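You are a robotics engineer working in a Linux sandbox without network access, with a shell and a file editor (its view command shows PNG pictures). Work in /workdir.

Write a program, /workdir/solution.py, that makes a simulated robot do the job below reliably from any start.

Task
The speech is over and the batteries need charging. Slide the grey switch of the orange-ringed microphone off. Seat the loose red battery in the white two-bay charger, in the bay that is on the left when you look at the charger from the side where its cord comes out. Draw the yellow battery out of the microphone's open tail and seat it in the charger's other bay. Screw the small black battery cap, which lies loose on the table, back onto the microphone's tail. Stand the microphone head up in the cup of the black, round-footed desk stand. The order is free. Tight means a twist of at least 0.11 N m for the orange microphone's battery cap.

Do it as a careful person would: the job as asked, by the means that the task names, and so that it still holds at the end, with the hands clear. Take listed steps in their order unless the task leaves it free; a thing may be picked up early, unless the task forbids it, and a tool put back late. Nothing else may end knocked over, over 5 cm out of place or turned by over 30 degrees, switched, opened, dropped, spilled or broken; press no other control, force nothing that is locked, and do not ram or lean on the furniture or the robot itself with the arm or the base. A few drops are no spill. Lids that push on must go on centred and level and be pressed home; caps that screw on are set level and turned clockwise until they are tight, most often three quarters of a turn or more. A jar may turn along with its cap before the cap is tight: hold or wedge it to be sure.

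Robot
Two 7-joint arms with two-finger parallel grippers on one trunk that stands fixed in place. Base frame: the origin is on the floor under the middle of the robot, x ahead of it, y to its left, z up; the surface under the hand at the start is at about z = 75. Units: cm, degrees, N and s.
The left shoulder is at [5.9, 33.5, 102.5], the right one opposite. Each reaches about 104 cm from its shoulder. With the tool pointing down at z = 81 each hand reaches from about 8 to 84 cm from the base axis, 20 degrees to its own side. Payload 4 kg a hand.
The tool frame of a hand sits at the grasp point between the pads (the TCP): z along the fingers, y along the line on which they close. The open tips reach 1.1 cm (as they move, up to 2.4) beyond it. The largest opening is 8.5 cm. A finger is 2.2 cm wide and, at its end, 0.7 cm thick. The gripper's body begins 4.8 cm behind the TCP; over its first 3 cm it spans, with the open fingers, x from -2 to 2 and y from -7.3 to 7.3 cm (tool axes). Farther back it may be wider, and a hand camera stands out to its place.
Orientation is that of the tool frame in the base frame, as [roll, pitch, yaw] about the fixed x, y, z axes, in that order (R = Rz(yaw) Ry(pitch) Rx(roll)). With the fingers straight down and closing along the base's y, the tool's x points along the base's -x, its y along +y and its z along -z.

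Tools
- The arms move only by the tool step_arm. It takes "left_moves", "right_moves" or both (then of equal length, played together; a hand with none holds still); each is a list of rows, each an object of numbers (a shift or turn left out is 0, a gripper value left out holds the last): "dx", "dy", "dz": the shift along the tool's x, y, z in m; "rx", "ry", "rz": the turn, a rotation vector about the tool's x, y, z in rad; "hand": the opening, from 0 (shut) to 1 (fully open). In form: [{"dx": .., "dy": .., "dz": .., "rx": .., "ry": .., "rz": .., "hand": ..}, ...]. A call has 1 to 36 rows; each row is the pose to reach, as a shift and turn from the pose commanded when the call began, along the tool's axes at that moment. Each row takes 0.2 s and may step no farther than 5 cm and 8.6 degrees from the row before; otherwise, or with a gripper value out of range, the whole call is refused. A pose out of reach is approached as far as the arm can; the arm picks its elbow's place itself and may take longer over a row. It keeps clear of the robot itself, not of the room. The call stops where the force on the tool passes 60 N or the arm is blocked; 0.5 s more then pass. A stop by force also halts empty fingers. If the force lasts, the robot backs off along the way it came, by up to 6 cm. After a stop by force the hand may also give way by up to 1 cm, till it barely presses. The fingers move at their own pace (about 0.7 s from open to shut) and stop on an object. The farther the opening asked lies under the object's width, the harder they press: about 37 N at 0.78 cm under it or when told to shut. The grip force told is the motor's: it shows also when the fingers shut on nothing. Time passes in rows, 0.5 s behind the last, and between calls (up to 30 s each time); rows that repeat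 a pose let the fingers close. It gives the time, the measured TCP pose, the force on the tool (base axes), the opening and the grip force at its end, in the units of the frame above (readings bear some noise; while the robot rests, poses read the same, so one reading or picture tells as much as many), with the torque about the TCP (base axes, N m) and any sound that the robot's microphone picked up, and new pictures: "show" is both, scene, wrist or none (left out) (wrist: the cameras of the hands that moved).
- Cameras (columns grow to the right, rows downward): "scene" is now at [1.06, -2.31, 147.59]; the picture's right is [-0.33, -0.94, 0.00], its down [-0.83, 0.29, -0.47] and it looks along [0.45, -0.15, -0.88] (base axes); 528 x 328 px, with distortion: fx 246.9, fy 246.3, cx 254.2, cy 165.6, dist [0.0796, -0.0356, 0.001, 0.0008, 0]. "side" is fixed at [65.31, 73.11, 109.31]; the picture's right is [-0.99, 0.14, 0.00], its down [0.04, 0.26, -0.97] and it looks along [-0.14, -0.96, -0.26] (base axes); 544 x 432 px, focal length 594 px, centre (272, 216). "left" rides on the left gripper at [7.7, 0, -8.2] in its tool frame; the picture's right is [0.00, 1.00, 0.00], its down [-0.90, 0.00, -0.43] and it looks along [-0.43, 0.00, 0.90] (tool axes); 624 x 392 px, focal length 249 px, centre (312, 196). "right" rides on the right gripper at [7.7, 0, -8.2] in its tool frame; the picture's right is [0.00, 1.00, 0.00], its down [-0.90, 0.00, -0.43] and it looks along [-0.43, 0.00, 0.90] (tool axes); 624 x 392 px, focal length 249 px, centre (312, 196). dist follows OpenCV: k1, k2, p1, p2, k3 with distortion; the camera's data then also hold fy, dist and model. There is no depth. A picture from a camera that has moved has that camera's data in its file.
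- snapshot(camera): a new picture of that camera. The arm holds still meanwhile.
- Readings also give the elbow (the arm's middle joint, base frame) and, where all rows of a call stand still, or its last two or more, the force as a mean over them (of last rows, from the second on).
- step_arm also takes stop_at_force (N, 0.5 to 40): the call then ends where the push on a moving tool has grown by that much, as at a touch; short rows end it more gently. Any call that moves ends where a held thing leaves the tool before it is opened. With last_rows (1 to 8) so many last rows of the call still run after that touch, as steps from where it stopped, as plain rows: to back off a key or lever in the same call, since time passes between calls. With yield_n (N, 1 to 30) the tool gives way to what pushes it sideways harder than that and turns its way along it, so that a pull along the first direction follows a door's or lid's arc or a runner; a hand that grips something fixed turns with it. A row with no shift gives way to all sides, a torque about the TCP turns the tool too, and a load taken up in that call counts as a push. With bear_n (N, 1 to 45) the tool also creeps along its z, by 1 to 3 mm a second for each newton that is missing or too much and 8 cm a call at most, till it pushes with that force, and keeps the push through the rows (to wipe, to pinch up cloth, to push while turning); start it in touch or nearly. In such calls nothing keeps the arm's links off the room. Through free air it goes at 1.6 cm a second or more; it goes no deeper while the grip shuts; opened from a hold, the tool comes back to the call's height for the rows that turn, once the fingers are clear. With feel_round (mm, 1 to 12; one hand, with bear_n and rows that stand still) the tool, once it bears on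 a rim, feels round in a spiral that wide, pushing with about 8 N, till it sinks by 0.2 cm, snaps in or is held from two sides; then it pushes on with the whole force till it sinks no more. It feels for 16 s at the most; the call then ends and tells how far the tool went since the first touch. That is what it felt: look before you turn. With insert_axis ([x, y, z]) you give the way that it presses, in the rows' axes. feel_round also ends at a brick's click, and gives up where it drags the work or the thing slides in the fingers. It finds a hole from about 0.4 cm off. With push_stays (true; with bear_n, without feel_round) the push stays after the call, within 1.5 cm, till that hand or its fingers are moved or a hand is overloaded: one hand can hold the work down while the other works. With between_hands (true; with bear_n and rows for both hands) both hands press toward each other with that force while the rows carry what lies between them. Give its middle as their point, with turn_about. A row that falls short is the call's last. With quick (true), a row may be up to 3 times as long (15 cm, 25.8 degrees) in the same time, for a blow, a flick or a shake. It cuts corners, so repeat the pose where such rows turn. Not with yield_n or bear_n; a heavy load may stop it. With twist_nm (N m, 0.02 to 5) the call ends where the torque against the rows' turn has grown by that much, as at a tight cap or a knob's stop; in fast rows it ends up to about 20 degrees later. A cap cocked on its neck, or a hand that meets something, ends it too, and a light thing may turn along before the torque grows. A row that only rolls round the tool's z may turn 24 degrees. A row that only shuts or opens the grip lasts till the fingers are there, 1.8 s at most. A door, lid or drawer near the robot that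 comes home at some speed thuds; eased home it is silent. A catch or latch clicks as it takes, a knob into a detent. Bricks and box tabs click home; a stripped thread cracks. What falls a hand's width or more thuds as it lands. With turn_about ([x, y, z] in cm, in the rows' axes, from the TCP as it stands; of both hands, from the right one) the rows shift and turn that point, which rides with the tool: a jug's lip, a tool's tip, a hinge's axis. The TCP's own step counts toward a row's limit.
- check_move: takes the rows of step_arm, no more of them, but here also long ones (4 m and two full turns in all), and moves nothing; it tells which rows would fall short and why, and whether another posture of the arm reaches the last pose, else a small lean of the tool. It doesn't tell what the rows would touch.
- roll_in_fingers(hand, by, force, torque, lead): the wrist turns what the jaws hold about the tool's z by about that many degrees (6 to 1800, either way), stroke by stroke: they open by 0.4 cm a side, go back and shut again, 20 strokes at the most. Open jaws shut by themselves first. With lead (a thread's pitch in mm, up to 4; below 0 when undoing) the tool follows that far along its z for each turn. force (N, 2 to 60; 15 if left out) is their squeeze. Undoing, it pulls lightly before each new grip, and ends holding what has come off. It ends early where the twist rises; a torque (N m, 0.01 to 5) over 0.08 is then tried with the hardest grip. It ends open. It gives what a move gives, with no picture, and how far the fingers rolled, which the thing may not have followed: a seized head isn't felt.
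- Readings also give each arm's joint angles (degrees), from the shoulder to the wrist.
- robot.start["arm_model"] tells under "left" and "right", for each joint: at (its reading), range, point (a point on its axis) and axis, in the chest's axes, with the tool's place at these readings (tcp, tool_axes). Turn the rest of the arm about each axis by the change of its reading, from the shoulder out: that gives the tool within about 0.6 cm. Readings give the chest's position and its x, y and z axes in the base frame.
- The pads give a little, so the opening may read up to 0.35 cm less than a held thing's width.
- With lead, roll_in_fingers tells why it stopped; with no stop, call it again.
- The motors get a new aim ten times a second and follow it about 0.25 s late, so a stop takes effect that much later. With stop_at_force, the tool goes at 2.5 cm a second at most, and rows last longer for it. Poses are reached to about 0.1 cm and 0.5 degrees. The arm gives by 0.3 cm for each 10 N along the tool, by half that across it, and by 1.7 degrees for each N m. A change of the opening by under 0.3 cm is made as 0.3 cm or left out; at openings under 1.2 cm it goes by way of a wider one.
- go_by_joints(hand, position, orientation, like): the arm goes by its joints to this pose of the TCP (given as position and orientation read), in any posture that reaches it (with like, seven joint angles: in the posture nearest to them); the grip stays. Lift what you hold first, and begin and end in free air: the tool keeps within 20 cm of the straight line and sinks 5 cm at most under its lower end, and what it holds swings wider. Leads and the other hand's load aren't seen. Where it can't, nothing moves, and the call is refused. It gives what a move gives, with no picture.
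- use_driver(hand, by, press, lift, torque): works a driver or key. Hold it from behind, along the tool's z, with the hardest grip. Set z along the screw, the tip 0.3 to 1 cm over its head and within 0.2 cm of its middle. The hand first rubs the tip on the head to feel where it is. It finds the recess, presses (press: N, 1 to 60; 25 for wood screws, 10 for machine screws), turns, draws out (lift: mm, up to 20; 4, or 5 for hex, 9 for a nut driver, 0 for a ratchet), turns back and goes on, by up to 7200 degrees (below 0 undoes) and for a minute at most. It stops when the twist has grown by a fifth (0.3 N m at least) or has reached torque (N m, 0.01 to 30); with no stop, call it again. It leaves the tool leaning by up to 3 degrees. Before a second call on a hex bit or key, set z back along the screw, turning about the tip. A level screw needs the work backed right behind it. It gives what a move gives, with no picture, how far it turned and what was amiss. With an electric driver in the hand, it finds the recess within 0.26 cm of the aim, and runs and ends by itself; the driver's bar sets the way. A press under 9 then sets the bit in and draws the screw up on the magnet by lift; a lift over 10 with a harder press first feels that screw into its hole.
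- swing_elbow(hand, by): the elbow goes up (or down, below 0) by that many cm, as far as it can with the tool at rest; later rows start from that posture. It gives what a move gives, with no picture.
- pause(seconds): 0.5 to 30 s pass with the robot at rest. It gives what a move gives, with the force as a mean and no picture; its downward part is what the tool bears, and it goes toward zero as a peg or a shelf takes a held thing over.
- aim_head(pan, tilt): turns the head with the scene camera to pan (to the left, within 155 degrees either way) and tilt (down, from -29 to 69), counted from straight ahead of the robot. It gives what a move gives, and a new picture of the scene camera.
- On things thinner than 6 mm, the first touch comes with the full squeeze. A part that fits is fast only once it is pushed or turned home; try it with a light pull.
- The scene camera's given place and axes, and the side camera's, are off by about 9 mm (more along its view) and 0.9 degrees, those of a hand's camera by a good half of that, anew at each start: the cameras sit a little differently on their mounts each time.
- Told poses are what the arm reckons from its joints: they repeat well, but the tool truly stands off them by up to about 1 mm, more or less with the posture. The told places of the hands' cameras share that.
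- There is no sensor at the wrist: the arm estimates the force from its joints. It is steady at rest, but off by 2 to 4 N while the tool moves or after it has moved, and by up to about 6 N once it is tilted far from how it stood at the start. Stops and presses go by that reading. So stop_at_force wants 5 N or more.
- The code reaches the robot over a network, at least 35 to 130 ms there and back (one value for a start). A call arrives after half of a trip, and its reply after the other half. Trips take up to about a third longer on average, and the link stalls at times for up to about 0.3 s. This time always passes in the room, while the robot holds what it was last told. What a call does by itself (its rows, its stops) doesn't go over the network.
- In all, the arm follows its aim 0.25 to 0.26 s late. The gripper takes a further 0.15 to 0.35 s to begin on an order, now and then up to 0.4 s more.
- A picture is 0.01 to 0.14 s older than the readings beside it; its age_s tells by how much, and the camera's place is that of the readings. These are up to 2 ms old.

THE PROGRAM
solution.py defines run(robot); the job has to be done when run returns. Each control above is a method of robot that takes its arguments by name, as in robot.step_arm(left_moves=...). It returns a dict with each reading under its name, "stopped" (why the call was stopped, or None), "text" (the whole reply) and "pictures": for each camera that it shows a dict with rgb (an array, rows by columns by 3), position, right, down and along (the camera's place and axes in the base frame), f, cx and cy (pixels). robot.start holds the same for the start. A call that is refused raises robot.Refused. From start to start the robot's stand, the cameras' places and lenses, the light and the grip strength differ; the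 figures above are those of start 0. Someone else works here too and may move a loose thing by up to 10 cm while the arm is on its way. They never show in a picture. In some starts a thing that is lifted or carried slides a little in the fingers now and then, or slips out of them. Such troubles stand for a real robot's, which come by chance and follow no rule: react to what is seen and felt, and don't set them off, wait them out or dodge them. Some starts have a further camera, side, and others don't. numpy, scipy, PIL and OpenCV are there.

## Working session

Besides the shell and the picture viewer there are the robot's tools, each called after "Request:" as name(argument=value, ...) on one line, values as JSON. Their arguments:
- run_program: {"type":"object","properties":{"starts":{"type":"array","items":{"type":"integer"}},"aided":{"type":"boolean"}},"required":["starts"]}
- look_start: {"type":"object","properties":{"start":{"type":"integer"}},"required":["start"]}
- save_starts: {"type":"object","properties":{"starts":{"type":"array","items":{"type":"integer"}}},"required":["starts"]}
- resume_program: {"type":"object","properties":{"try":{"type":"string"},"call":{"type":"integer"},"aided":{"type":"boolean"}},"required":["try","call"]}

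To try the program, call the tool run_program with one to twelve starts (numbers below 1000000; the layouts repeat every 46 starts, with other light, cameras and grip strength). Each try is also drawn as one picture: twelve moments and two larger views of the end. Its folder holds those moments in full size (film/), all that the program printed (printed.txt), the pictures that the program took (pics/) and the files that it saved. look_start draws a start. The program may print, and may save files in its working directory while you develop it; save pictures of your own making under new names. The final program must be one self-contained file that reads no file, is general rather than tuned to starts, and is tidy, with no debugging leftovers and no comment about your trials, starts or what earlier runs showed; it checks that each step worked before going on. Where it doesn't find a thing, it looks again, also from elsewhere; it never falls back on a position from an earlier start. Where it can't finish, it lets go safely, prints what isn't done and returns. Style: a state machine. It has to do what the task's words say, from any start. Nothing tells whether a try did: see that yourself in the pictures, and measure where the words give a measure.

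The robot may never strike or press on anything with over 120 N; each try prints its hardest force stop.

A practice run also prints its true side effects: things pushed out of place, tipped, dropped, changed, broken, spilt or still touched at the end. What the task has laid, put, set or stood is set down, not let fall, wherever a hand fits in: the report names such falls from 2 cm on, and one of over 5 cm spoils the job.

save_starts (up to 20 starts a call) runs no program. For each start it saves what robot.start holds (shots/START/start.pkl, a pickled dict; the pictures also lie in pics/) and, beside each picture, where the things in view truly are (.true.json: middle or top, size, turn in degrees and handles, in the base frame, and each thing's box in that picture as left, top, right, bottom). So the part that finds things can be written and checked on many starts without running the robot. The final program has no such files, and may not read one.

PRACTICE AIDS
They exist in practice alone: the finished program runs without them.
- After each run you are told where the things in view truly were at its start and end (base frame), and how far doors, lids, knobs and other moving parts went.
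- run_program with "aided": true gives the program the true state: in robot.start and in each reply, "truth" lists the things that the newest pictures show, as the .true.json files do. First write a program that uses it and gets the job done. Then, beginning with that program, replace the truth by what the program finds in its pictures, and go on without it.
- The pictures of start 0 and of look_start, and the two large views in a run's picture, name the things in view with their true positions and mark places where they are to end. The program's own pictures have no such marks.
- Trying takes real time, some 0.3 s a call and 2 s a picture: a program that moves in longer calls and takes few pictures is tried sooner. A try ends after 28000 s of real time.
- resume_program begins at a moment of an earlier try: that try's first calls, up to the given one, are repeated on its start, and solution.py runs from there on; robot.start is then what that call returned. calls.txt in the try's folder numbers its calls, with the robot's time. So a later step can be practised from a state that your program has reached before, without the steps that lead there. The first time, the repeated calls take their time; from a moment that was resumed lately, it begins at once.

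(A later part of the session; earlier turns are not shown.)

Request:
run_program(starts=[28,29], aided=true)

```text
start 28: the program ran to its end; ended at 263 s after 114 calls; force stops 0; side effects: none; picture: runs/033_start28/film.png
truly, at the start (base frame, cm): orange microphone switch middle [65.0, -11.9, 79.3], slid to 1.0 (shut 0.0, open 1.0); rechargeable cell middle [60.4, 12.5, 75.7], turned -170.0 degrees; right charger bay top [48.0, 16.7, 76.8], turned 90.0 degrees; rechargeable cell middle [65.0, -2.0, 76.6], turned -90.0 degrees; left charger bay top [48.0, 11.3, 76.8], turned 90.0 degrees; orange-ringed microphone middle [65.0, -11.3, 77.1], turned -90.0 degrees; cup of the desk stand top [82.0, 20.0, 77.0], turned 180.0 degrees; cell charger middle [48.0, 14.0, 76.5], turned 90.0 degrees; charger cord middle [33.2, 16.3, 76.5]; reset key middle [46.0, -31.2, 80.8], slid to -0.0 (shut 0.0, open 0.2); start and stop key middle [46.0, -35.8, 80.8], slid to -0.0 (shut 0.0, open 0.2); timer plug middle [30.0, -10.0, 79.2], turned 180.0 degrees; charger plug middle [30.0, 0.0, 79.2], turned 180.0 degrees; pen pot middle [32.0, 37.0, 79.9], turned 180.0 degrees; timer cord middle [34.0, -19.9, 76.5]; applause cassette middle [53.2, 31.0, 75.6], turned -90.0 degrees
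truly, at the end (base frame, cm): orange microphone switch middle [63.3, -11.9, 79.1], slid to 1.0 (shut 0.0, open 1.0); rechargeable cell middle [60.4, 12.5, 75.7], turned -170.0 degrees; right charger bay top [48.0, 16.7, 76.8], turned 90.0 degrees; rechargeable cell middle [64.3, -2.0, 76.4], turned -7.0 degrees; left charger bay top [48.0, 11.3, 76.8], turned 90.0 degrees; orange-ringed microphone middle [64.2, -11.3, 77.1], turned -9.0 degrees; cup of the desk stand top [82.0, 20.0, 77.0], turned 180.0 degrees; ballot box lid middle [35.1, 55.0, 89.5], turned to -0.0 degrees (shut 0.0, open 105.0); start and stop key middle [46.0, -35.8, 80.8], slid to -0.0 (shut 0.0, open 0.2); reset key middle [46.0, -31.2, 80.8], slid to -0.0 (shut 0.0, open 0.2); pen pot middle [32.0, 37.0, 79.9], turned 180.0 degrees; speech length dial middle [46.0, -49.8, 81.4], turned to 0.0 degrees (shut 0.0, open 180.0); speech timer middle [43.0, -41.0, 79.3], turned 90.0 degrees; ballot box middle [35.0, 55.0, 82.0], turned 90.0 degrees; timer power switch middle [50.9, -31.6, 77.5], slid to 0.0 (shut 0.0, open 1.2); voting card middle [49.0, 45.0, 75.2], its own corners [[52.1, 40.9, 75.0], [51.5, 49.4, 75.0], [46.0, 49.0, 75.0], [46.6, 40.6, 75.0]], 100% lying open
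truly, parts that move: orange microphone switch slides from 0 (shut) to 10 (open) mm: 10 at the start, 10 to 10 on the way, 10 at the end; reset key slides from 0 (shut) to 2 (open) mm: -0 at the start, -0 to -0 on the way, -0 at the end; start and stop key slides from 0 (shut) to 2 (open) mm: -0 at the start, -0 to -0 on the way, -0 at the end; speech length dial turns from 0 (shut) to 180 (open) degrees: 0 at the start, 0 to 0 on the way, 0 at the end; timer power switch slides from 0 (shut) to 12 (open) mm: 0 at the start, 0 to 0 on the way, 0 at the end; ballot box lid turns from 0 (shut) to 105 (open) degrees: -0 at the start, -0 to -0 on the way, -0 at the end
Not done: switching the microphone off.
Not done: seating the red battery in the charger.
Not done: moving the yellow battery from the microphone to the charger.
Not done: screwing the battery cap on.
Not done: standing the microphone in the desk stand.

start 29: the program ran to its end; ended at 258 s after 114 calls; force stops 0; side effects: none; picture: runs/033_start29/film.png
truly, at the start (base frame, cm): orange microphone switch middle [65.0, -16.9, 79.3], slid to 1.0 (shut 0.0, open 1.0); rechargeable cell middle [60.4, 7.5, 75.7], turned -170.0 degrees; right charger bay top [48.0, 11.7, 76.8], turned 90.0 degrees; rechargeable cell middle [65.0, -7.0, 76.6], turned -90.0 degrees; left charger bay top [48.0, 6.3, 76.8], turned 90.0 degrees; orange-ringed microphone middle [65.0, -16.3, 77.1], turned -90.0 degrees; cup of the desk stand top [82.0, 15.0, 77.0], turned 180.0 degrees; timer plug middle [30.0, -15.0, 79.2], turned 180.0 degrees; reset key middle [46.0, -36.2, 80.8], slid to -0.0 (shut 0.0, open 0.2); timer cord middle [34.0, -24.9, 76.5]; charger plug middle [30.0, -5.0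, 79.2], turned 180.0 degrees; cell charger middle [48.0, 9.0, 76.5], turned 90.0 degrees; charger cord middle [33.2, 11.3, 76.5]; start and stop key middle [46.0, -40.8, 80.8], slid to -0.0 (shut 0.0, open 0.2); pen pot middle [32.0, 32.0, 79.9], turned 180.0 degrees; applause cassette middle [53.2, 26.0, 75.6], turned -90.0 degrees
truly, at the end (base frame, cm): orange microphone switch middle [65.0, -16.9, 79.3], slid to 1.0 (shut 0.0, open 1.0); rechargeable cell middle [60.4, 7.5, 75.7], turned -170.0 degrees; right charger bay top [48.0, 11.7, 76.8], turned 90.0 degrees; rechargeable cell middle [65.0, -7.0, 76.6], turned -90.0 degrees; left charger bay top [48.0, 6.3, 76.8], turned 90.0 degrees; orange-ringed microphone middle [65.0, -16.3, 77.1], turned -90.0 degrees; cup of the desk stand top [82.0, 15.0, 77.0], turned 180.0 degrees; ballot box lid middle [35.1, 50.0, 89.5], turned to -0.0 degrees (shut 0.0, open 105.0); reset key middle [46.0, -36.2, 80.8], slid to -0.0 (shut 0.0, open 0.2); start and stop key middle [46.0, -40.8, 80.8], slid to -0.0 (shut 0.0, open 0.2); ballot box middle [35.0, 50.0, 82.0], turned 90.0 degrees; pen pot middle [32.0, 32.0, 79.9], turned 180.0 degrees; speech timer middle [43.0, -46.0, 79.3], turned 90.0 degrees; speech length dial middle [46.0, -54.8, 81.4], turned to 0.0 degrees (shut 0.0, open 180.0); timer power switch middle [50.9, -36.6, 77.5], slid to 0.0 (shut 0.0, open 1.2); timer cord middle [34.0, -24.9, 76.5]
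truly, parts that move: orange microphone switch slides from 0 (shut) to 10 (open) mm: 10 at the start, 10 to 10 on the way, 10 at the end; reset key slides from 0 (shut) to 2 (open) mm: -0 at the start, -0 to -0 on the way, -0 at the end; start and stop key slides from 0 (shut) to 2 (open) mm: -0 at the start, -0 to -0 on the way, -0 at the end; speech length dial turns from 0 (shut) to 180 (open) degrees: 0 at the start, 0 to 0 on the way, 0 at the end; ink pad lid turns from 0 (shut) to 175 (open) degrees: 175 at the start, 175 to 175 on the way, 175 at the end; ballot box lid turns from 0 (shut) to 105 (open) degrees: -0 at the start, -0 to -0 on the way, -0 at the end; timer power switch slides from 0 (shut) to 12 (open) mm: 0 at the start, 0 to 0 on the way, 0 at the end
Not done: switching the microphone off.
Not done: seating the red battery in the charger.
Not done: moving the yellow battery from the microphone to the charger.
Not done: screwing the battery cap on.
Not done: standing the microphone in the desk stand.
```

```bash
cd /workdir/dev; for s in 28 29; do grep -v 'go_b\|search charger\|search desk\|search micro\|search red\|search yel\|w=8\.[45]' ../runs/033_start$s/log.txt | sed 's/ q=\[.*\]//; s/stopped in row.*as was asked.*/TOUCH/; s/F=\[[^]]*\]//' | cut -c1-140 | head -40; done
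```

```text
=== look (call 0, cpu 0)
   TRUTH  battery cap [75.0, 3.0, 76.8] 180.0 0
   search battery cap pics 8 score 0.54 p=[74.96  2.88 76.8 ] z=[ 0.  0. -1.] x=[1. 0. 0.]
=== choose (call 26, cpu 12)
=== stage_cap (call 26, cpu 12)
#30 t=78 step L [73.82, 2.3, 82.69] [-180, -55, 28]  w=5.72 
   way left no 12/24 cost 1.67 cpu 0.8
   confirm(True,[0.1 0. ]) battery cap pics [31] score 0.24 p=[74.92  2.97 76.8 ] z=[0. 0. 1.] x=[1. 0. 0.]
#32 t=79 step L [73.81, 2.32, 82.68] [-180, -55, 28]  w=5.72 
#33 t=84 step stop=8 L [73.83, 2.36, 77.74] [180, -55, 28]  w=5.72 
#34 t=86 step L [73.74, 2.33, 77.76] [-180, -55, 28]  w=3.23 
#36 t=86 step L [73.74, 2.36, 79.94] [180, -55, 28]  w=3.23 
#37 t=90 step L [57.74, 5.42, 80.27] [180, 35, 37]  w=3.23 
#38 t=93 step stop=6 L [57.77, 5.38, 77.91] [180, 35, 37]  w=3.23 TOUCH
#39 t=94 step L [57.77, 5.38, 77.91] [180, 35, 37]  w=4.44 
#40 t=96 step L [59.61, 6.78, 81.26] [180, 35, 37]  w=4.44 
=== look (call 40, cpu 13)
#41 t=97 step L [54.82, 7.97, 96.98] [180, 35, 37]  w=4.44 
   TRUTH  battery cap [56.8, 5.0, 76.7] 127.0 90
   search battery cap pics 8 score 0.40 p=[56.78  4.87 76.65] z=[0.8 0.6 0. ] x=[0. 0. 1.]
=== choose (call 68, cpu 26)
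=== stage_cap (call 68, cpu 26)
#71 t=173 step R [55.75, 4.14, 82.49] [-180, -55, 36]  w=5.72 
   way right no 4/24 cost 0.97 cpu 1.5
   confirm(True,[0.06 0.92]) battery cap pics [72] score 0.44 p=[56.73  4.9  76.65] z=[0.79 0.61 0.  ] x=[0. 0. 1.]
#73 t=174 step R [55.75, 4.15, 82.51] [-180, -55, 37]  w=5.72 
#74 t=179 step stop=8 R [55.75, 4.17, 77.46] [-180, -55, 37]  w=5.72 
#75 t=180 step R [55.74, 4.17, 77.47] [-180, -55, 37]  w=3.28 
#77 t=181 step R [55.74, 4.19, 79.5] [-180, -55, 37]  w=3.28 
#78 t=186 step R [56.31, 3.87, 79.88] [-161, 29, -48]  w=3.28 
#79 t=187 step R [56.43, 3.79, 79.97] [-180, 35, -70]  w=3.28 
#80 t=190 step stop=6 R [56.51, 3.78, 78.12] [-180, 35, -70]  w=3.28 TOUCH
#81 t=191 step R [56.5, 3.78, 78.11] [-180, 35, -70]  w=4.49 
#82 t=192 step R [57.25, 1.58, 81.34] [-180, 35, -70]  w=4.49 
=== look (call 82, cpu 27)
#83 t=194 step R [57.21, 1.57, 96.9] [180, 35, -70]  w=4.49 
   TRUTH  battery cap [56.2, 4.6, 76.8] -35.0 180
   search battery cap pics 8 score 0.31 p=[56.22  4.54 76.8 ] z=[ 0.  0. -1.] x=[1. 0. 0.]
=== choose (call 111, cpu 36)
=== look (call 0, cpu 0)
   TRUTH  battery cap [75.0, -2.0, 76.8] 180.0 0
   search battery cap pics 8 score 0.55 p=[75.03 -1.97 76.8 ] z=[ 0.  0. -1.] x=[1. 0. 0.]
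=== choose (call 26, cpu 12)
=== stage_cap (call 26, cpu 12)
#29 t=70 step R [73.94, -1.44, 82.61] [180, -55, -27]  w=5.71 
   way right no 0/24 cost 1.73 cpu 0.8
   confirm(True,[0.06 0.  ]) battery cap pics [30] score 0.32 p=[75.01 -2.02 76.8 ] z=[0. 0. 1.] x=[1. 0. 0.]
#31 t=71 step R [73.92, -1.46, 82.56] [180, -55, -27]  w=5.71 
#32 t=75 step stop=8 R [73.92, -1.48, 77.53] [180, -55, -27]  w=5.71 
#33 t=77 step R [73.92, -1.46, 77.65] [180, -55, -27]  w=3.24 
#35 t=78 step R [73.87, -1.48, 79.63] [180, -55, -27]  w=3.24 
#36 t=81 step R [58.07, -0.01, 79.8] [180, 35, -33]  w=3.24 
#37 t=84 step stop=6 R [58.11, -0.09, 77.89] [180, 35, -33]  w=3.24 TOUCH
#38 t=85 step R [58.11, -0.09, 77.88] [180, 35, -33]  w=4.44 
#39 t=87 step R [60.01, -1.33, 81.26] [180, 35, -33]  w=4.44 
=== look (call 39, cpu 13)
#40 t=89 step R [52.67, -3.8, 96.96] [180, 35, -33]  w=4.44 
   TRUTH  battery cap [57.3, 0.2, 76.7] -123.0 90
   search battery cap pics 8 score 0.37 p=[57.29  0.24 76.65] z=[-0.84  0.54  0.  ] x=[0. 0. 1.]
=== choose (call 68, cpu 26)
=== stage_cap (call 68, cpu 26)
#72 t=169 step L [56.18, 0.89, 82.41] [-180, -55, -33]  w=5.71 
   way left no 14/24 cost 0.76 cpu 1.5
   confirm(True,[0.09 0.18]) battery cap pics [73] score 0.37 p=[57.24  0.31 76.65] z=[ 0.84 -0.54  0.  ] x=[0. 0. 1.]
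#74 t=170 step L [56.21, 1.01, 82.4] [-180, -55, -33]  w=5.71 
#75 t=174 step stop=8 L [56.21, 1.0, 77.43] [-180, -55, -33]  w=5.71 
#76 t=176 step L [56.21, 1.01, 77.42] [-180, -55, -33]  w=3.29 
#78 t=177 step L [56.14, 1.05, 79.57] [-180, -55, -33]  w=3.29 
#79 t=182 step L [53.67, -0.33, 79.94] [161, 29, 52]  w=3.29 
#80 t=183 step L [53.17, -0.58, 80.01] [-180, 35, 74]  w=3.29 
#81 t=186 step stop=6 L [53.24, -0.54, 78.02] [-180, 35, 74]  w=3.29 TOUCH
#82 t=187 step L [53.24, -0.54, 78.01] [-180, 35, 74]  w=4.49 
#83 t=188 step L [53.81, 1.63, 81.3] [-180, 35, 74]  w=4.49 
=== look (call 83, cpu 28)
#84 t=190 step L [53.79, 1.66, 96.92] [180, 35, 74]  w=4.49 
   TRUTH  battery cap [53.0, -1.4, 76.8] 39.0 180
   search battery cap pics 8 score 0.37 p=[53.04 -1.39 76.8 ] z=[ 0.  0. -1.] x=[1. 0. 0.]
=== choose (call 111, cpu 37)
```

```bash
cd /workdir/dev; ls; ls patch; wc -l p*.py; cat build.py; ls ../runs | tail -8
```

```text
bays.py
build.py
dev.json
ed.py
fake.py
held_cells.pkl
lg
lib0.py
m.py
mont.py
off.py
p1_geometry.py
p2_kinematics.py
p3_rig.py
p4_shapes.py
p5_calibration.py
p6_finding.py
p7_room.py
p8_hands.py
p9_job.py
patch
rp.py
scores.py
show.py
slides.py
st
survey.py
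t_held.py
t_kin.py
t_survey.py
tail_dev.py
xp.py
bay.py
flip.py
old_seat.py
peek.py
  134 p1_geometry.py
   71 p2_kinematics.py
  273 p3_rig.py
  213 p4_shapes.py
   84 p5_calibration.py
  264 p6_finding.py
   82 p7_room.py
  170 p8_hands.py
  616 p9_job.py
 1907 total
#!/usr/bin/env python3
# build.py            -> final solution.py ; build.py '{json}' -> dev solution.py with logging
import sys,glob,json
parts=[open(f).read().strip('\n') for f in sorted(glob.glob('/workdir/dev/p[0-9]_*.py'))]
src='\n\n\n'.join(parts)+'\n'
if len(sys.argv)>1:
    json.dump(json.loads(sys.argv[1]),open('/workdir/dev/dev.json','w')); src+=open('/workdir/dev/tail_dev.py').read()
compile(src,'solution.py','exec'); open('/workdir/solution.py','w').write(src); print(len(src.split('\n')),'lines')
032_start21
032_start23
032_start24
032_start25
032_start26
032_start27
033_start28
033_start29
```

```bash
cd /workdir/dev; cat p1*.py p3*.py
```

```text
from collections import Counter, namedtuple
from copy import copy
from enum import Enum, auto
from functools import cached_property
from itertools import combinations, product
from operator import itemgetter

import cv2
import numpy as np
from scipy.ndimage import gaussian_filter1d
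from scipy.optimize import least_squares
from scipy.spatial.transform import Rotation

X, Y, Z = np.eye(3)
first = itemgetter(0)


# ---------------------------------------------------------------- geometry (cm, degrees)

def unit(v):
    v = np.asarray(v, float)
    return v / np.maximum(np.linalg.norm(v, axis=-1, keepdims=True), 1e-12)


def norm(v):
    return float(np.linalg.norm(v))


def flat(v):
    return np.array([v[0], v[1], 0.0])


def at_height(p, z):
    return np.array([p[0], p[1], z], float)


def heading(degrees):
    return np.array([np.cos(np.radians(degrees)), np.sin(np.radians(degrees)), 0.0])


def bearing(v):
    return float(np.degrees(np.arctan2(v[1], v[0])))


def angle_between(a, b):
    return float(np.degrees(np.arccos(np.clip(unit(a) @ unit(b), -1, 1))))


def turn(axis, degrees):
    return Rotation.from_rotvec(unit(axis) * np.radians(degrees)).as_matrix()


def swing(a, b):
    """The smallest rotation that takes direction a to direction b."""
    axis = np.cross(unit(a), unit(b))
    if norm(axis) < 1e-9:
        axis = axes_from(a)[:, 0]
    return turn(axis, angle_between(a, b))


def axes_from(z, x=None):
    """A rotation matrix with the given z axis, and its x axis as near to x as it can be."""
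    z = unit(z)
    if x is None:
        x = X if abs(z[0]) < 0.8 else Y
    x = unit(x - z * (x @ z))
    return np.column_stack([x, np.cross(z, x), z])


class Pose:
    """A rigid placement: position p and rotation matrix R."""

    def __init__(self, p, R=None):
        self.p = np.array(p, float)
        self.R = np.eye(3) if R is None else np.array(R, float)

    x = property(lambda self: self.R[:, 0])
    y = property(lambda self: self.R[:, 1])
    z = property(lambda self: self.R[:, 2])

    def __matmul__(self, other):
        return Pose(self.p + self.R @ other.p, self.R @ other.R)

    def inverse(self):
        return Pose(-self.R.T @ self.p, self.R.T)

    def to_world(self, points):
        return np.asarray(points, float) @ self.R.T + self.p

    def to_local(self, points):
        return (np.asarray(points, float) - self.p) @ self.R

    def shifted(self, by):
        return Pose(self.p + by, self.R)

    def raised(self, by):
        return self.shifted(by * Z)

    def backed(self, by):
        return self.shifted(-by * self.z)

    def at(self, p):
        return Pose(p, self.R)

    def turned(self, R, about=None):
        about = self.p if about is None else about
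        return Pose(about + R @ (self.p - about), R @ self.R)

    def nudged(self, step):
        """Shifted and turned along its own axes by six numbers (cm, radians)."""
        return self @ Pose(step[:3], Rotation.from_rotvec(step[3:]).as_matrix())

    def euler(self):
        """Roll, pitch and yaw."""
        roll, yaw = np.arctan2(self.R[2, 1], self.R[2, 2]), np.arctan2(self.R[1, 0], self.R[0, 0])
        return np.degrees([roll, -np.arcsin(np.clip(self.R[2, 0], -1, 1)), yaw]).tolist()

    def gap(self, other):
        """Distance and angle to another pose."""
        angle = Rotation.from_matrix(self.R.T @ other.R).magnitude()
        return norm(self.p - other.p), float(np.degrees(angle))


def between(a, b, extra_roll=0.0, step=3.5, angle=7.5):
    """Poses from a (left out) to b: a straight line, a swing of z and a roll about z."""
    tilt = Rotation.from_matrix(swing(a.z, b.z)).as_rotvec()
    rest = (swing(a.z, b.z) @ a.R).T @ b.R
    roll = np.degrees(np.arctan2(rest[1, 0], rest[0, 0])) + extra_roll
    total = abs(roll) + np.degrees(norm(tilt))
    n = int(max(1, np.ceil(norm(b.p - a.p) / step), np.ceil(total / angle)))
    return [Pose(a.p + (b.p - a.p) * f, Rotation.from_rotvec(tilt * f).as_matrix() @ a.R @ turn(Z, roll * f))
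            for f in np.arange(1, n + 1) / n]


# ---------------------------------------------------------------- the robot

class Setback(Exception):
    """A step did not work out. The machine looks at the table again and decides what to do."""


TABLE = 75.0
CROSSING = TABLE + 22
WRIST_BEHIND, WRIST_REACH = 31.0, 68.0
FULL_OPENING = 8.5
CAMERA_MOUNT = Pose([7.7, 0.0, -8.2], axes_from([-0.4313, 0.0, 0.9022], Y))
Way = namedtuple("Way", "cost arm number plan posture")


def tip_reach(opening):
    """How far the fingertips stand beyond the TCP at an opening; they swing on links 5.7 cm long."""
    return 5.715 * np.sqrt(1 - (opening / 11.43 - 0.103) ** 2) - 3.285


def blur(image, sigma):
    return cv2.GaussianBlur(image, (0, 0), sigma)


def sample(image, pixels, how=cv2.INTER_LINEAR):
    """The image's values at a two-dimensional array of pixel positions; zero outside it."""
    return cv2.remap(image, np.clip(pixels, -99, 9999).astype(np.float32), None, how)


class Picture:
    """A hand camera's picture, with the tool pose that it was taken from."""

    def __init__(self, arm, data):
        self.arm = arm
        self.rgb = np.asarray(data["rgb"])
        self.f, self.centre = data["f"], np.array([data["cx"], data["cy"]]) - 0.5
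        self.told, self.opening = arm.told_pose, arm.opening

    tool = property(lambda self: self.told.shifted(self.arm.offset))
    camera = property(lambda self: self.tool @ self.arm.mount)

    @cached_property
    def clear(self):
        """Which pixels the camera's own gripper leaves free."""
        inner, tip = self.opening / 2, tip_reach(self.opening)
        pad = [(x, y, z) for x in (-1.2, 1.2) for y, z in ((inner, tip), (inner + 0.9, tip), (inner, tip - 4.5),
                                                         (inner + 1.9, tip - 4.5))]
        links = [(x, y, z) for x in (-2, 2) for y, z in ((inner, tip - 4.3), (inner + 2.4, tip - 4.7),
                                                        (0.6, -6.5), (5.8 + inner / 4, -6.5))]
        palm = [(x, y, z) for x in (-2, 2) for y in (0, 4) for z in (-4.8, -7)]
        mask = np.full(self.rgb.shape[:2], 1, np.uint8)
        for part, side in product((pad, links, palm), (1, -1)):
            corners = self.project(self.tool.to_world(np.array(part) * [1, side, 1]))
            cv2.fillConvexPoly(mask, cv2.convexHull(np.rint(corners).astype(np.int32)), 0)
        return cv2.erode(mask, np.ones((5, 5), np.uint8), borderValue=0) > 0

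    @cached_property
    def tones(self):
        """The colours, relative to the picture's usual brightness."""
        return self.rgb.astype(np.float32) / float(np.clip(np.median(self.rgb[self.clear]), 40, 105))

    @cached_property
    def edges(self):
        """Sharp edges in brightness or colour, as vectors up to 1 long at twice the angle of their normal."""
        rgb = self.rgb.astype(np.float32)
        grey = rgb.mean(2)
        level = blur(grey, 5) + 25
        power, field = 0, 0
        for channel in (blur(grey, 0.7), blur(rgb[..., 0] - rgb[..., 2], 1.1), blur(rgb[..., 0] - rgb[..., 1], 1.1)):
            gx, gy = cv2.Scharr(channel, -1, 1, 0) / level, cv2.Scharr(channel, -1, 0, 1) / level
            usual = np.median((gx * gx + gy * gy)[self.clear]) + 1e-3
            power = power + (gx * gx + gy * gy) / usual
            field = field + np.dstack([gx * gx - gy * gy, 2 * gx * gy]) / usual
        field = field / (cv2.dilate(power, np.ones((5, 5), np.uint8)) + 16)[..., None]
        return (field - 0.7 * blur(field, 4)) * self.clear[..., None]

    def sees(self, points):
        return sample(self.clear.astype(np.uint8), self.project(points)[None], cv2.INTER_NEAREST)[0] > 0

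    def colours(self, points):
        """The tones at those of the points that are in view."""
        return sample(self.tones, self.project(points)[None])[0][self.sees(points)]

    def project(self, points):
        local = self.camera.to_local(points)
        return local[..., :2] / np.maximum(local[..., 2:], 0.1) * self.f + self.centre

    def rays(self, pixels):
        slopes = (np.asarray(pixels, float) - self.centre) / self.f
        return unit(np.concatenate([slopes, np.ones_like(slopes[..., :1])], -1) @ self.camera.R.T)

    def on_level(self, pixels, z):
        """Where the rays through pixels meet the level plane at height z."""
        rays, origin = self.rays(pixels), self.camera.p
        return origin + rays * (z - origin[2]) / np.minimum(rays[..., 2:], -1e-3)


class Arm:
    """One arm with its gripper and camera. Its load is the thing that it grips, hold that thing's pose in the
    tool's axes, and origin the pose in which it lay, if it has been lifted from there."""

    def __init__(self, rig, name):
        self.rig, self.name = rig, name
        readings = rig.readings
        chest = Pose(readings["chest position"], np.array(readings["chest axes"]).T)
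        self.kinematics = Kinematics(readings["arm_model"][name], chest)
        camera = readings["pictures"][name]
        told = Pose(camera["position"], axes_from(camera["along"], np.array(camera["right"])))
        self.mount = self.told_mount = self.told_pose.inverse() @ told
        self.offset = np.zeros(3)
        self.aim = self.pose
        self.busy = False
        self.load = self.hold = self.origin = None

    def read(self, key):
        return self.rig.readings[f"{self.name}_{key}"]

    @property
    def told_pose(self):
        return Pose(self.read("position"), Rotation.from_euler("xyz", self.read("orientation"), True).as_matrix())

    pose = property(lambda self: self.told_pose.shifted(self.offset))
    opening = property(lambda self: float(self.read("grip_width")))
    joints = property(lambda self: np.array(self.read("joint angles"), float))
    force = property(lambda self: np.array(self.read("wrist_force"), float))

    def rows(self, poses, opening=None):
        here, rows, turned = self.aim.inverse(), [], np.zeros(3)
        for pose in poses:
            step = here @ pose
            short_way = Rotation.from_matrix(step.R).as_rotvec()
            turned = min(short_way, short_way - 2 * np.pi * unit(short_way), key=lambda way: norm(way - turned))
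            values = [*step.p / 100, *turned]
            rows.append(dict(zip(("dx", "dy", "dz", "rx", "ry", "rz"), map(float, values))))
            if opening is not None:
                rows[-1]["hand"] = float(np.clip(opening / FULL_OPENING, 0, 1))
        return {f"{self.name}_moves": rows}

    def run(self, poses, opening=None, **options):
        """Play poses as rows. Gives the reason why they were stopped, or None."""
        for i in range(0, len(poses), 22):
            part = poses[i:i + 22]
            stopped = self.rig.call("step_arm", **self.rows(part, opening), **options)["stopped"]
            if stopped:
                passed = self.path(part, step=0.02, angle=0.5) + [self.aim]
                self.aim = min(passed, key=lambda pose: norm(pose.p - self.pose.p) + norm(pose.R - self.pose.R))
                self.take_bearings()
                return stopped
            self.aim = part[-1]
        return None

    def take_bearings(self):
        """Take the measured pose for the aim if the arm has not followed that."""
        distance, angle = self.pose.gap(self.aim)
        if distance > 0.35 or angle > 1.5:
            self.aim = self.pose

    def path(self, targets, extra_roll=0.0, step=3.5, angle=7.5, start=None):
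        """Poses along straight lines through the targets; the extra roll goes into the leg that turns most."""
        legs = list(zip([start or self.aim] + targets[:-1], targets))
        longest = int(np.argmax([a.gap(b)[1] for a, b in legs]))
        return [pose for i, (a, b) in enumerate(legs) for pose in between(a, b, extra_roll * (i == longest), step, angle)]

    def allows(self, poses):
        """Whether the arm can play these poses from where it stands."""
        stride = max(3, -(-len(poses) // 36))
        try:
            reply = self.rig.call("check_move", **self.rows(poses[::-1][::stride][::-1]))
        except Setback:
            return False
        return "fall short" not in reply["text"]

    def play(self, poses, opening=None):
        """Play poses in free air and make sure that the last one is reached."""
        stopped = self.run(poses, opening)
        self.take_bearings()
        distance, angle = self.aim.gap(poses[-1])
        if not stopped and self.aim is not poses[-1] and distance < 1.5 and angle < 6:
            stopped = self.run(between(self.aim, poses[-1], step=0.5, angle=2))
        distance, angle = self.pose.gap(poses[-1])
        if stopped or distance > 0.6 or angle > 2.5:
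            self.aim = self.pose
            raise Setback(f"the {self.name} arm did not get to its pose ({stopped or 'out of reach'})")

    def move(self, *targets, opening=None, step=3.5, angle=7.5):
        self.play(self.path(list(targets), step=step, angle=angle), opening)

    def overhead(self, pose):
        """The pose raised to the height for crossing the table, and drawn in if that is too far to reach."""
        raised = pose.at(at_height(pose.p, max(pose.p[2], CROSSING)))
        wrist = raised.p - WRIST_BEHIND * raised.z - self.kinematics.shoulder
        room = np.sqrt(max(WRIST_REACH ** 2 - wrist[2] ** 2, 0.0))
        return raised.shifted(-unit(flat(wrist)) * max(norm(flat(wrist)) - room, 0.0))

    def cross(self, pose, posture):
        """Rise, and go to a high pose in the given posture; along a straight line if the robot refuses that."""
        if self.aim.p[2] < CROSSING - 5:
            self.move(self.overhead(self.aim))
        try:
            reply = self.rig.call("go_by_joints", hand=self.name, position=(pose.p - self.offset).tolist(),
                                  orientation=pose.euler(), like=posture.tolist())
        except Setback:
            ways = [self.path([pose], roll) for roll in (0, -360, 360)]
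            self.play(min(ways, key=lambda way: self.kinematics.follow(self.joints[None], way)[0]))
        else:
            self.aim = pose
            self.take_bearings()
            if reply["stopped"]:
                raise Setback(f"the {self.name} arm was stopped on its way ({reply['stopped']})")

    def strain(self, poses):
        """How awkward it would be to go through the poses from here."""
        return self.kinematics.follow(self.joints[None], self.path(poses, step=8, angle=15))[0]

    def ways(self, plans, costs):
        """For each plan (a list of poses) within reach, the way to begin it in a posture that suits all of it."""
        for number, (plan, cost) in enumerate(zip(plans, costs)):
            distance, angle = self.aim.gap(plan[0])
            if distance < 7 and angle < 40:
                yield Way(self.strain(plan) + cost - 0.5, self, number, plan, None)
            entry = self.overhead(plan[0])
            posture, strain = self.kinematics.best_posture(entry, self.path(plan, step=8, angle=15, start=entry))
            yield Way(strain + cost, self, number, plan, posture)

    def begin(self, way, opening, checked):
        """Go to the first pose of a way's plan from above. Gives False if the robot says that it can't play the plan,
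        or so many poses of it as are checked."""
        if way.posture is not None:
            self.cross(self.overhead(way.plan[0]), way.posture)
        if len(way.plan) == 1 and way.plan[0].gap(self.aim)[0] < 0.1 and opening is None:
            return True
        if not self.allows(self.path(way.plan[:checked])):
            return False
        self.move(way.plan[0], opening=opening)
        return True

    def feel(self, target, force, step=0.25):
        """Go slowly toward a pose, or through a list of them. Gives True if a touch ended the move."""
        poses = self.path(target if isinstance(target, list) else [target], step=step, angle=12 * step)
        return self.run(poses, stop_at_force=force) is not None

    def grip(self, opening):
        self.run([self.aim], opening)
        return self.opening

    def let_go(self, back=4.0):
        """Open the fingers a little, if they may hold something, and draw back along them."""
        if self.opening > 0.5:
            self.grip(self.opening + 1.2)
        self.busy, self.load, self.origin = False, None, None
        self.move(self.aim.backed(back), step=1.5)

    def picture(self):
        reply = self.rig.call("snapshot", camera=self.name)
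        return Picture(self, reply["pictures"][self.name])


class Rig:
    """The robot's controls and its newest readings."""

    def __init__(self, robot):
        self.robot = robot
        self.readings = dict(robot.start)
        self.left, self.right = Arm(self, "left"), Arm(self, "right")

    def call(self, control, **arguments):
        try:
            reply = getattr(self.robot, control)(**arguments)
        except self.robot.Refused as refusal:
            raise Setback(f"{control} was refused: {refusal}") from None
        self.readings.update(reply)
        return reply
```

```bash
cd /workdir/dev; cat p4*.py p5*.py
```

```text
# ---------------------------------------------------------------- shapes, and fitting them to pictures

def circle(centre, radius, spacing, R=np.eye(3)):
    """Points and tangents of a circle about the z axis of R."""
    angles = np.linspace(0, 2 * np.pi, max(8, int(2 * np.pi * radius / spacing)), endpoint=False)
    spokes = np.column_stack([np.cos(angles), np.sin(angles), 0 * angles]) @ R.T
    return centre + radius * spokes, np.cross(R[:, 2], spokes)


def line(a, b, spacing):
    """Points and tangents of a straight edge."""
    a, b = np.array(a, float), np.array(b, float)
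    n = max(1, round(norm(b - a) / spacing))
    return a + np.outer((np.arange(n) + 0.5) / n, b - a), np.tile(unit(b - a), (n, 1))


def lattice(low, high, spacing):
    """Points that fill a box."""
    steps = [np.linspace(a, b, int(np.ceil((b - a) / spacing)) + 1) for a, b in zip(low, high)]
    return np.stack(np.meshgrid(*steps), -1).reshape(-1, 3)


class Shape:
    """A solid that can tell which of its edges are seen from where."""

    def outline(self, eye, spacing):
        points, tangents = map(np.vstack, zip(*self.edges(eye, spacing)))
        on_the_way = points[:, None] + unit(eye - points)[:, None] * np.geomspace(0.15, 14, 14)[:, None]
        seen = ~self.contains(on_the_way).any(1)
        return points[seen], tangents[seen]


class Turned(Shape):
    """A solid of revolution about z: the corners (z, radius) of its profile, rings marked on it, maybe a ball."""

    def __init__(self, profile, rings=(), ball=None):
        self.profile, self.ball = np.array(profile, float), ball
        self.rings = list(profile) + list(rings)

    def radius(self, z):
        return np.interp(z, *self.profile.T, left=0, right=0)

    def contains(self, points):
        inside = np.hypot(points[..., 0], points[..., 1]) < self.radius(points[..., 2]) - 0.03
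        if self.ball:
            inside |= np.linalg.norm(points - self.ball[0] * Z, axis=-1) < self.ball[1] - 0.03
        return inside

    @cached_property
    def bulk(self):
        """Points that fill the solid."""
        wide, ends = max(self.profile[:, 1]), self.profile[[0, -1], 0]
        if self.ball:
            wide, ends = self.ball[1], (ends[0], sum(self.ball))
        points = lattice((-wide, -wide, ends[0]), (wide, wide, ends[1]), 0.45)
        return points[self.contains(points)]

    def facing(self, eye, low, high):
        """Points on the side that faces the eye, between two heights."""
        spokes = [heading(bearing(eye) + a) for a in (-40, -20, 20, 40)]
        return np.array([z * Z + spoke * self.radius(z) for z in np.linspace(low, high, 5) for spoke in spokes])

    def edges(self, eye, spacing):
        for z, radius in self.rings:
            yield circle(z * Z, radius, spacing)
        for (z0, r0), (z1, r1) in zip(self.profile, self.profile[1:]):
            if z1 - z0 > 0.5:
                cosine = (r0 + (r1 - r0) / (z1 - z0) * (eye[2] - z0)) / max(norm(eye[:2]), 1e-6)
                for side in (1, -1) if abs(cosine) < 0.9 else ():
                    spoke = heading(bearing(eye) + side * np.degrees(np.arccos(cosine)))
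                    yield line(z0 * Z + r0 * spoke, z1 * Z + r1 * spoke, spacing)
        if self.ball:
            centre, radius = self.ball[0] * Z, self.ball[1]
            sine = min(radius / norm(eye - centre), 0.99)
            yield circle(centre + unit(eye - centre) * radius * sine, radius * np.sqrt(1 - sine ** 2), spacing,
                         axes_from(eye - centre))


class ChargerShape(Shape):
    """Origin on the table, x toward the cord."""

    HALF, TOP = np.array([5.0, 5.5]), 1.8
    MARKS = np.array([[4.3, y, 1.83] for y in (-3.7, -1.7, 1.7, 3.7)] + [[3.63, y, 1.8] for y in (-2.7, 2.7)])
    bulk = np.vstack([lattice((*-HALF, TOP), (*HALF, TOP), 0.45)]
                     + [lattice((x0, y - 1.1, z), (x1, y + 1.1, z), 0.45) for y in (-2.7, 2.7)
                        for x0, x1, z in ((-3.1, -2.6, 3.05), (-2.6, 2.6, 2.35), (2.6, 3.1, 3.05))])

    def contains(self, points):
        return (np.abs(points[..., :2]) < self.HALF - 0.1).all(-1) & (points[..., 2] < self.TOP - 0.05)

    def edges(self, eye, spacing):
        for z, inset in ((0.05, 0.0), (self.TOP, 0.07)):
            x, y = self.HALF - inset
            for side in (1, -1):
                yield line((side * x, 0.6 - y, z), (side * x, y - 0.6, z), spacing)
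                yield line((0.6 - x, side * y, z), (x - 0.6, side * y, z), spacing)
        for lamp in self.MARKS[:4]:
            yield circle(lamp, 0.24, spacing)


class Fingers(Shape):
    """The two finger pads at an opening, in tool axes."""

    def __init__(self, opening):
        self.inner, self.tip = opening / 2, tip_reach(opening)

    def contains(self, points):
        return np.zeros(points.shape[:-1], bool)

    def edges(self, eye, spacing):
        tip, root = self.tip, self.tip - 3.7
        for pad, near, far in np.outer((1, -1), self.inner + np.array([0, 0.15, 0.68])):
            for x, y in ((-1.05, pad), (1.1, near), (1.1, far)):
                yield line((x, y, root + 0.1), (x, y, tip - 0.1), spacing)
            yield line((-1, pad, tip), (1, pad, tip), spacing)
            for z in (tip, root):
                yield line((1.1, near, z), (1.1, far, z), spacing / 2)


CELL = Turned([(-2.4, 0.71), (2.33, 0.71)], rings=[(1.2, 0.71)])
CAP = Turned([(-1.72, 1.63), (1.8, 1.63)])
MICROPHONE = Turned([(0, 1.18), (1.05, 1.18), (1.06, 1.63), (15.1, 1.87), (15.9, 1.89)], ball=(18.0, 2.53))
CAPPED = Turned([(-2.65, 1.63), (0.95, 1.63), (15.1, 1.87), (15.9, 1.89)], ball=MICROPHONE.ball)
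STAND = Turned([(0, 6.2), (0.76, 6.15), (1.85, 2.36), (9.47, 2.36)], rings=[(9.47, 1.94)])


def trace(shape, pose, picture, density=3.0):
    """The shape's visible edges: points in space, and their normals in the picture."""
    eye = pose.to_local(picture.camera.p)
    points, tangents = shape.outline(eye, density * norm(eye) / picture.f)
    points = pose.to_world(points)
    along = unit(picture.project(points + 0.01 * tangents @ pose.R.T) - picture.project(points))
    return points, along[:, ::-1] * [1, -1]


def agreement(field, pixels, normals, how=cv2.INTER_LINEAR):
    """How well edges at pixels (one row for each normal) lie across their normals."""
    doubled = np.column_stack([normals[:, 0] ** 2 - normals[:, 1] ** 2, 2 * normals[:, 0] * normals[:, 1]])
    return (sample(field, pixels, how) * doubled[:, None]).sum(-1)


def slides(reach, *directions):
    return [[*reach * unit(direction), 0, 0, 0] for direction in directions]


def pivots(degrees, *axes, lever=(0, 0, 0)):
    """Freedoms to turn about axes through a point, from which the lever leads to the shape's origin."""
    return [np.radians(degrees) * np.append(np.cross(unit(axis), lever), unit(axis)) for axis in axes]


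def fit(shape, pose, pictures, freedoms):
    """Move a shape so that its outline lies on the pictures' edges. The freedoms (slides and pivots)
    say how far it may go. Gives the pose and how well it agrees with the pictures (0 to about 0.7)."""
    random = np.random.default_rng(0)
    freedoms, quality = np.array(freedoms, float), 0.0
    for count in (2500, 400):
        slopes, profiles, traced = [], [], []
        for picture in pictures:
            points, normals = trace(shape, pose, picture)
            seen = picture.sees(points)
            if seen.sum() > 8:
                points, normals = points[seen], normals[seen]
                pixels = picture.project(points)
                motions = freedoms[:, None, :3] + np.cross(freedoms[:, None, 3:], points - pose.p)
                slopes.append(((picture.project(points + 0.01 * motions) - pixels) * normals).sum(-1) / 0.01)
                traced.append((picture, pixels, normals))
        if not traced:
            return pose, 0.0
        slopes = np.hstack(slopes)
        reach = int(min(np.abs(slopes).sum(0).max(), 60)) + 4
        offsets = np.arange(-4 * reach, 4 * reach + 1) / 4
        for picture, pixels, normals in traced:
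            across = pixels[:, None] + offsets[:, None] * normals[:, None]
            profiles.append(agreement(picture.edges, across, normals, cv2.INTER_CUBIC))
        profiles = np.vstack(profiles).astype(np.float32)
        pixel = 1 / np.maximum(np.sqrt((slopes ** 2).mean(1)), 1)
        rows = np.arange(len(profiles))
        trials = random.uniform(-1, 1, (count, len(freedoms)))
        for spread in (2.0, 1.4, 1.0, 0.7, 0.5, 0.35, 0.25, 0.15):
            smooth = gaussian_filter1d(profiles, 3 * spread, axis=1)
            columns = np.clip(np.rint(4 * (trials @ slopes + reach)).astype(int), 0, 8 * reach)
            scores = smooth[rows, columns].mean(1) - 0.002 * (trials ** 2).sum(1)
            best = trials[np.argsort(-scores)[:int(8 + 20 * spread)]]
            trials = np.repeat(best, 8, 0)
            trials = np.clip(np.vstack([best, trials + random.normal(size=trials.shape) * pixel * 0.7 * spread]), -1.3, 1.3)
        step = best[:4].mean(0) @ freedoms
        pose = pose.turned(Rotation.from_rotvec(step[3:]).as_matrix()).shifted(step[:3])
        freedoms, quality = freedoms * np.minimum(2.5 * pixel, 1)[:, None], float(scores.max()) * min(1, len(rows) / 40)
    return pose, quality


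def scan(shape, pose, pictures, grid):
    """A map of how well the pictures agree with the shape when it is shifted to each point of a grid."""
    total, count = np.zeros((2, *grid.xy.shape[:2]))
    places, tile = grid.points(pose.p[2]), int(7 / grid.step)
    for picture in pictures:
        field, clear = blur(picture.edges, 1.4), picture.clear.astype(np.uint8)
        for i, j in product(*[range(0, size, tile) for size in total.shape]):
            block = places[i:i + tile, j:j + tile]
            shifts = block.reshape(-1, 3) - block.mean((0, 1))
            if picture.sees(block.reshape(-1, 3)).any():
                points, normals = trace(shape, pose.at(block.mean((0, 1))), picture, density=4.5)
                pixels = picture.project(points[:, None] + shifts)
                total[i:i + tile, j:j + tile] += agreement(field, pixels, normals).mean(0).reshape(block.shape[:2])
                count[i:i + tile, j:j + tile] += sample(clear, pixels, cv2.INTER_NEAREST).mean(0).reshape(block.shape[:2])
    return total / (count + 0.7)


def peaks(image, grid, number, apart=2.0):
    """The places of a map's highest peaks."""
    size = 2 * int(apart / grid.step) + 1
    tops = np.argwhere((image == cv2.dilate(image, np.ones((size, size), np.uint8))) & (image > 0))
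    return [grid.xy[i, j] for i, j in tops[np.argsort(-image[tuple(tops.T)])[:number]]]
# ---------------------------------------------------------------- finding the cameras' true places

class TableGrid:
    """A raster of points over the part of the table that the hands can work on."""

    def __init__(self, step, low=(20, -50), high=(100, 50)):
        self.step, self.low = step, np.array(low, float)
        self.xy = np.stack(np.meshgrid(*[np.arange(a, b, step) for a, b in zip(low, high)], indexing="ij"), -1)

    def points(self, z):
        return np.concatenate([self.xy, np.full_like(self.xy[..., :1], z)], -1)

    def view(self, picture, image, z=TABLE):
        """An image of a picture as seen from straight above on a level plane, and where that is valid."""
        pixels = picture.project(self.points(z)).astype(np.float32)
        clear = cv2.remap(picture.clear.astype(np.uint8), pixels, None, cv2.INTER_NEAREST) > 0
        return cv2.remap(image, pixels, None, cv2.INTER_LINEAR, borderMode=cv2.BORDER_REPLICATE), clear

    def index(self, points):
        cells = np.rint((np.asarray(points)[..., :2] - self.low) / self.step).astype(int)
        return tuple(np.moveaxis(np.clip(cells, 0, np.array(self.xy.shape[:2]) - 1), -1, 0))


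def table_pattern(picture, grid):
    """The fine pattern of the table top at even contrast, and where it is seen."""
    grey, clear = grid.view(picture, np.log(picture.rgb.astype(np.float32).mean(2) + 10))
    pattern = blur(grey, 1.0) - blur(grey, 3.5)
    pattern /= np.sqrt(blur(pattern ** 2, 4) + 0.004 ** 2)
    steep = unit(picture.camera.p - grid.points(TABLE))[..., 2] > 0.6
    return pattern, clear & steep


def match_patterns(one, other, reach, half=16):
    """Pairs of raster positions at which two table patterns show the same spot."""
    (a, a_seen), (b, b_seen) = one, other
    both = cv2.erode((a_seen & b_seen).astype(np.uint8), np.ones((2 * half + 1,) * 2, np.uint8), borderValue=0)
    edge, pairs = half + reach, []
    for i, j in np.argwhere(both[edge:-edge:half, edge:-edge:half]) * half + edge:
        score = cv2.matchTemplate(b[i - edge:i + edge + 1, j - edge:j + edge + 1],
                                  a[i - half:i + half + 1, j - half:j + half + 1], cv2.TM_CCOEFF_NORMED)
        u, v = np.unravel_index(np.argmax(score), score.shape)
        if score[u, v] > 0.6 and 0 < u < 2 * reach and 0 < v < 2 * reach:
            peak = [0.5 * (low - high) / (low - 2 * middle + high - 1e-9)
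                    for low, middle, high in (score[u - 1:u + 2, v], score[u, v - 1:v + 2])]
            pairs.append([(i, j), (i + u - reach + peak[0], j + v - reach + peak[1])])
    return np.array(pairs, float).reshape(-1, 2, 2)


def find_fingers(pictures):
    """Where one camera sees the tool's origin, in its own axes, and how surely."""
    blend = copy(pictures[0])
    blend.rgb, blend.clear = np.mean([picture.rgb for picture in pictures], 0), np.ones_like(blend.clear)
    tool, quality = fit(Fingers(blend.opening), blend.tool, [blend], slides(0.4, *blend.tool.R.T))
    return blend.camera.to_local(tool.p), quality


def calibrate(pictures):
    """Correct the hand cameras' mounts and the arms' told places, so that all pictures agree about the pattern
    on the table top and show the fingers where they are. Gives the disagreement that remains."""
    grid = TableGrid(0.14)
    arms = list(dict.fromkeys(picture.arm for picture in pictures))
    spread = np.tile([0.5] * 3 + [0.01] * 3 + [0.03] * 3, len(arms))
    shifts, fingers = np.zeros_like(spread), {}
    for reach, tolerance in ((20, 0.3), (5, 0.08), (4, 0.08)):
        patterns = [table_pattern(picture, grid) for picture in pictures]
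        matches = []
        for (a, one), (b, other) in combinations(zip(pictures, patterns), 2):
            spots = grid.low + grid.step * match_patterns(one, other, reach)
            spots = np.concatenate([spots, np.full((len(spots), 2, 1), TABLE)], 2)
            matches.append((a, a.project(spots[:, 0]), b, b.project(spots[:, 1])))

        def disagreement(shifts):
            for arm, shift in zip(arms, shifts.reshape(-1, 9)):
                arm.mount, arm.offset = arm.told_mount.nudged(shift[:6]), shift[6:]
            apart = np.concatenate([(a.on_level(u, TABLE) - b.on_level(v, TABLE))[:, :2].ravel() for a, u, b, v in matches])
            beside = [20 * arm.mount.to_world(seen) for arm, (seen, quality) in fingers.items() if quality > 0.3]
            softened = np.sign(apart) * tolerance * np.sqrt(np.log1p((apart / tolerance) ** 2))
            return np.concatenate([softened, 0.2 * shifts / spread, *beside])

        shifts = least_squares(disagreement, shifts, x_scale=spread, ftol=1e-5).x
        left_over = disagreement(shifts)
        if reach == 5:
            fingers = {arm: find_fingers([picture for picture in pictures if picture.arm is arm]) for arm in arms}
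    return float(np.median(np.abs(left_over))) if len(left_over) > 200 else np.inf
```

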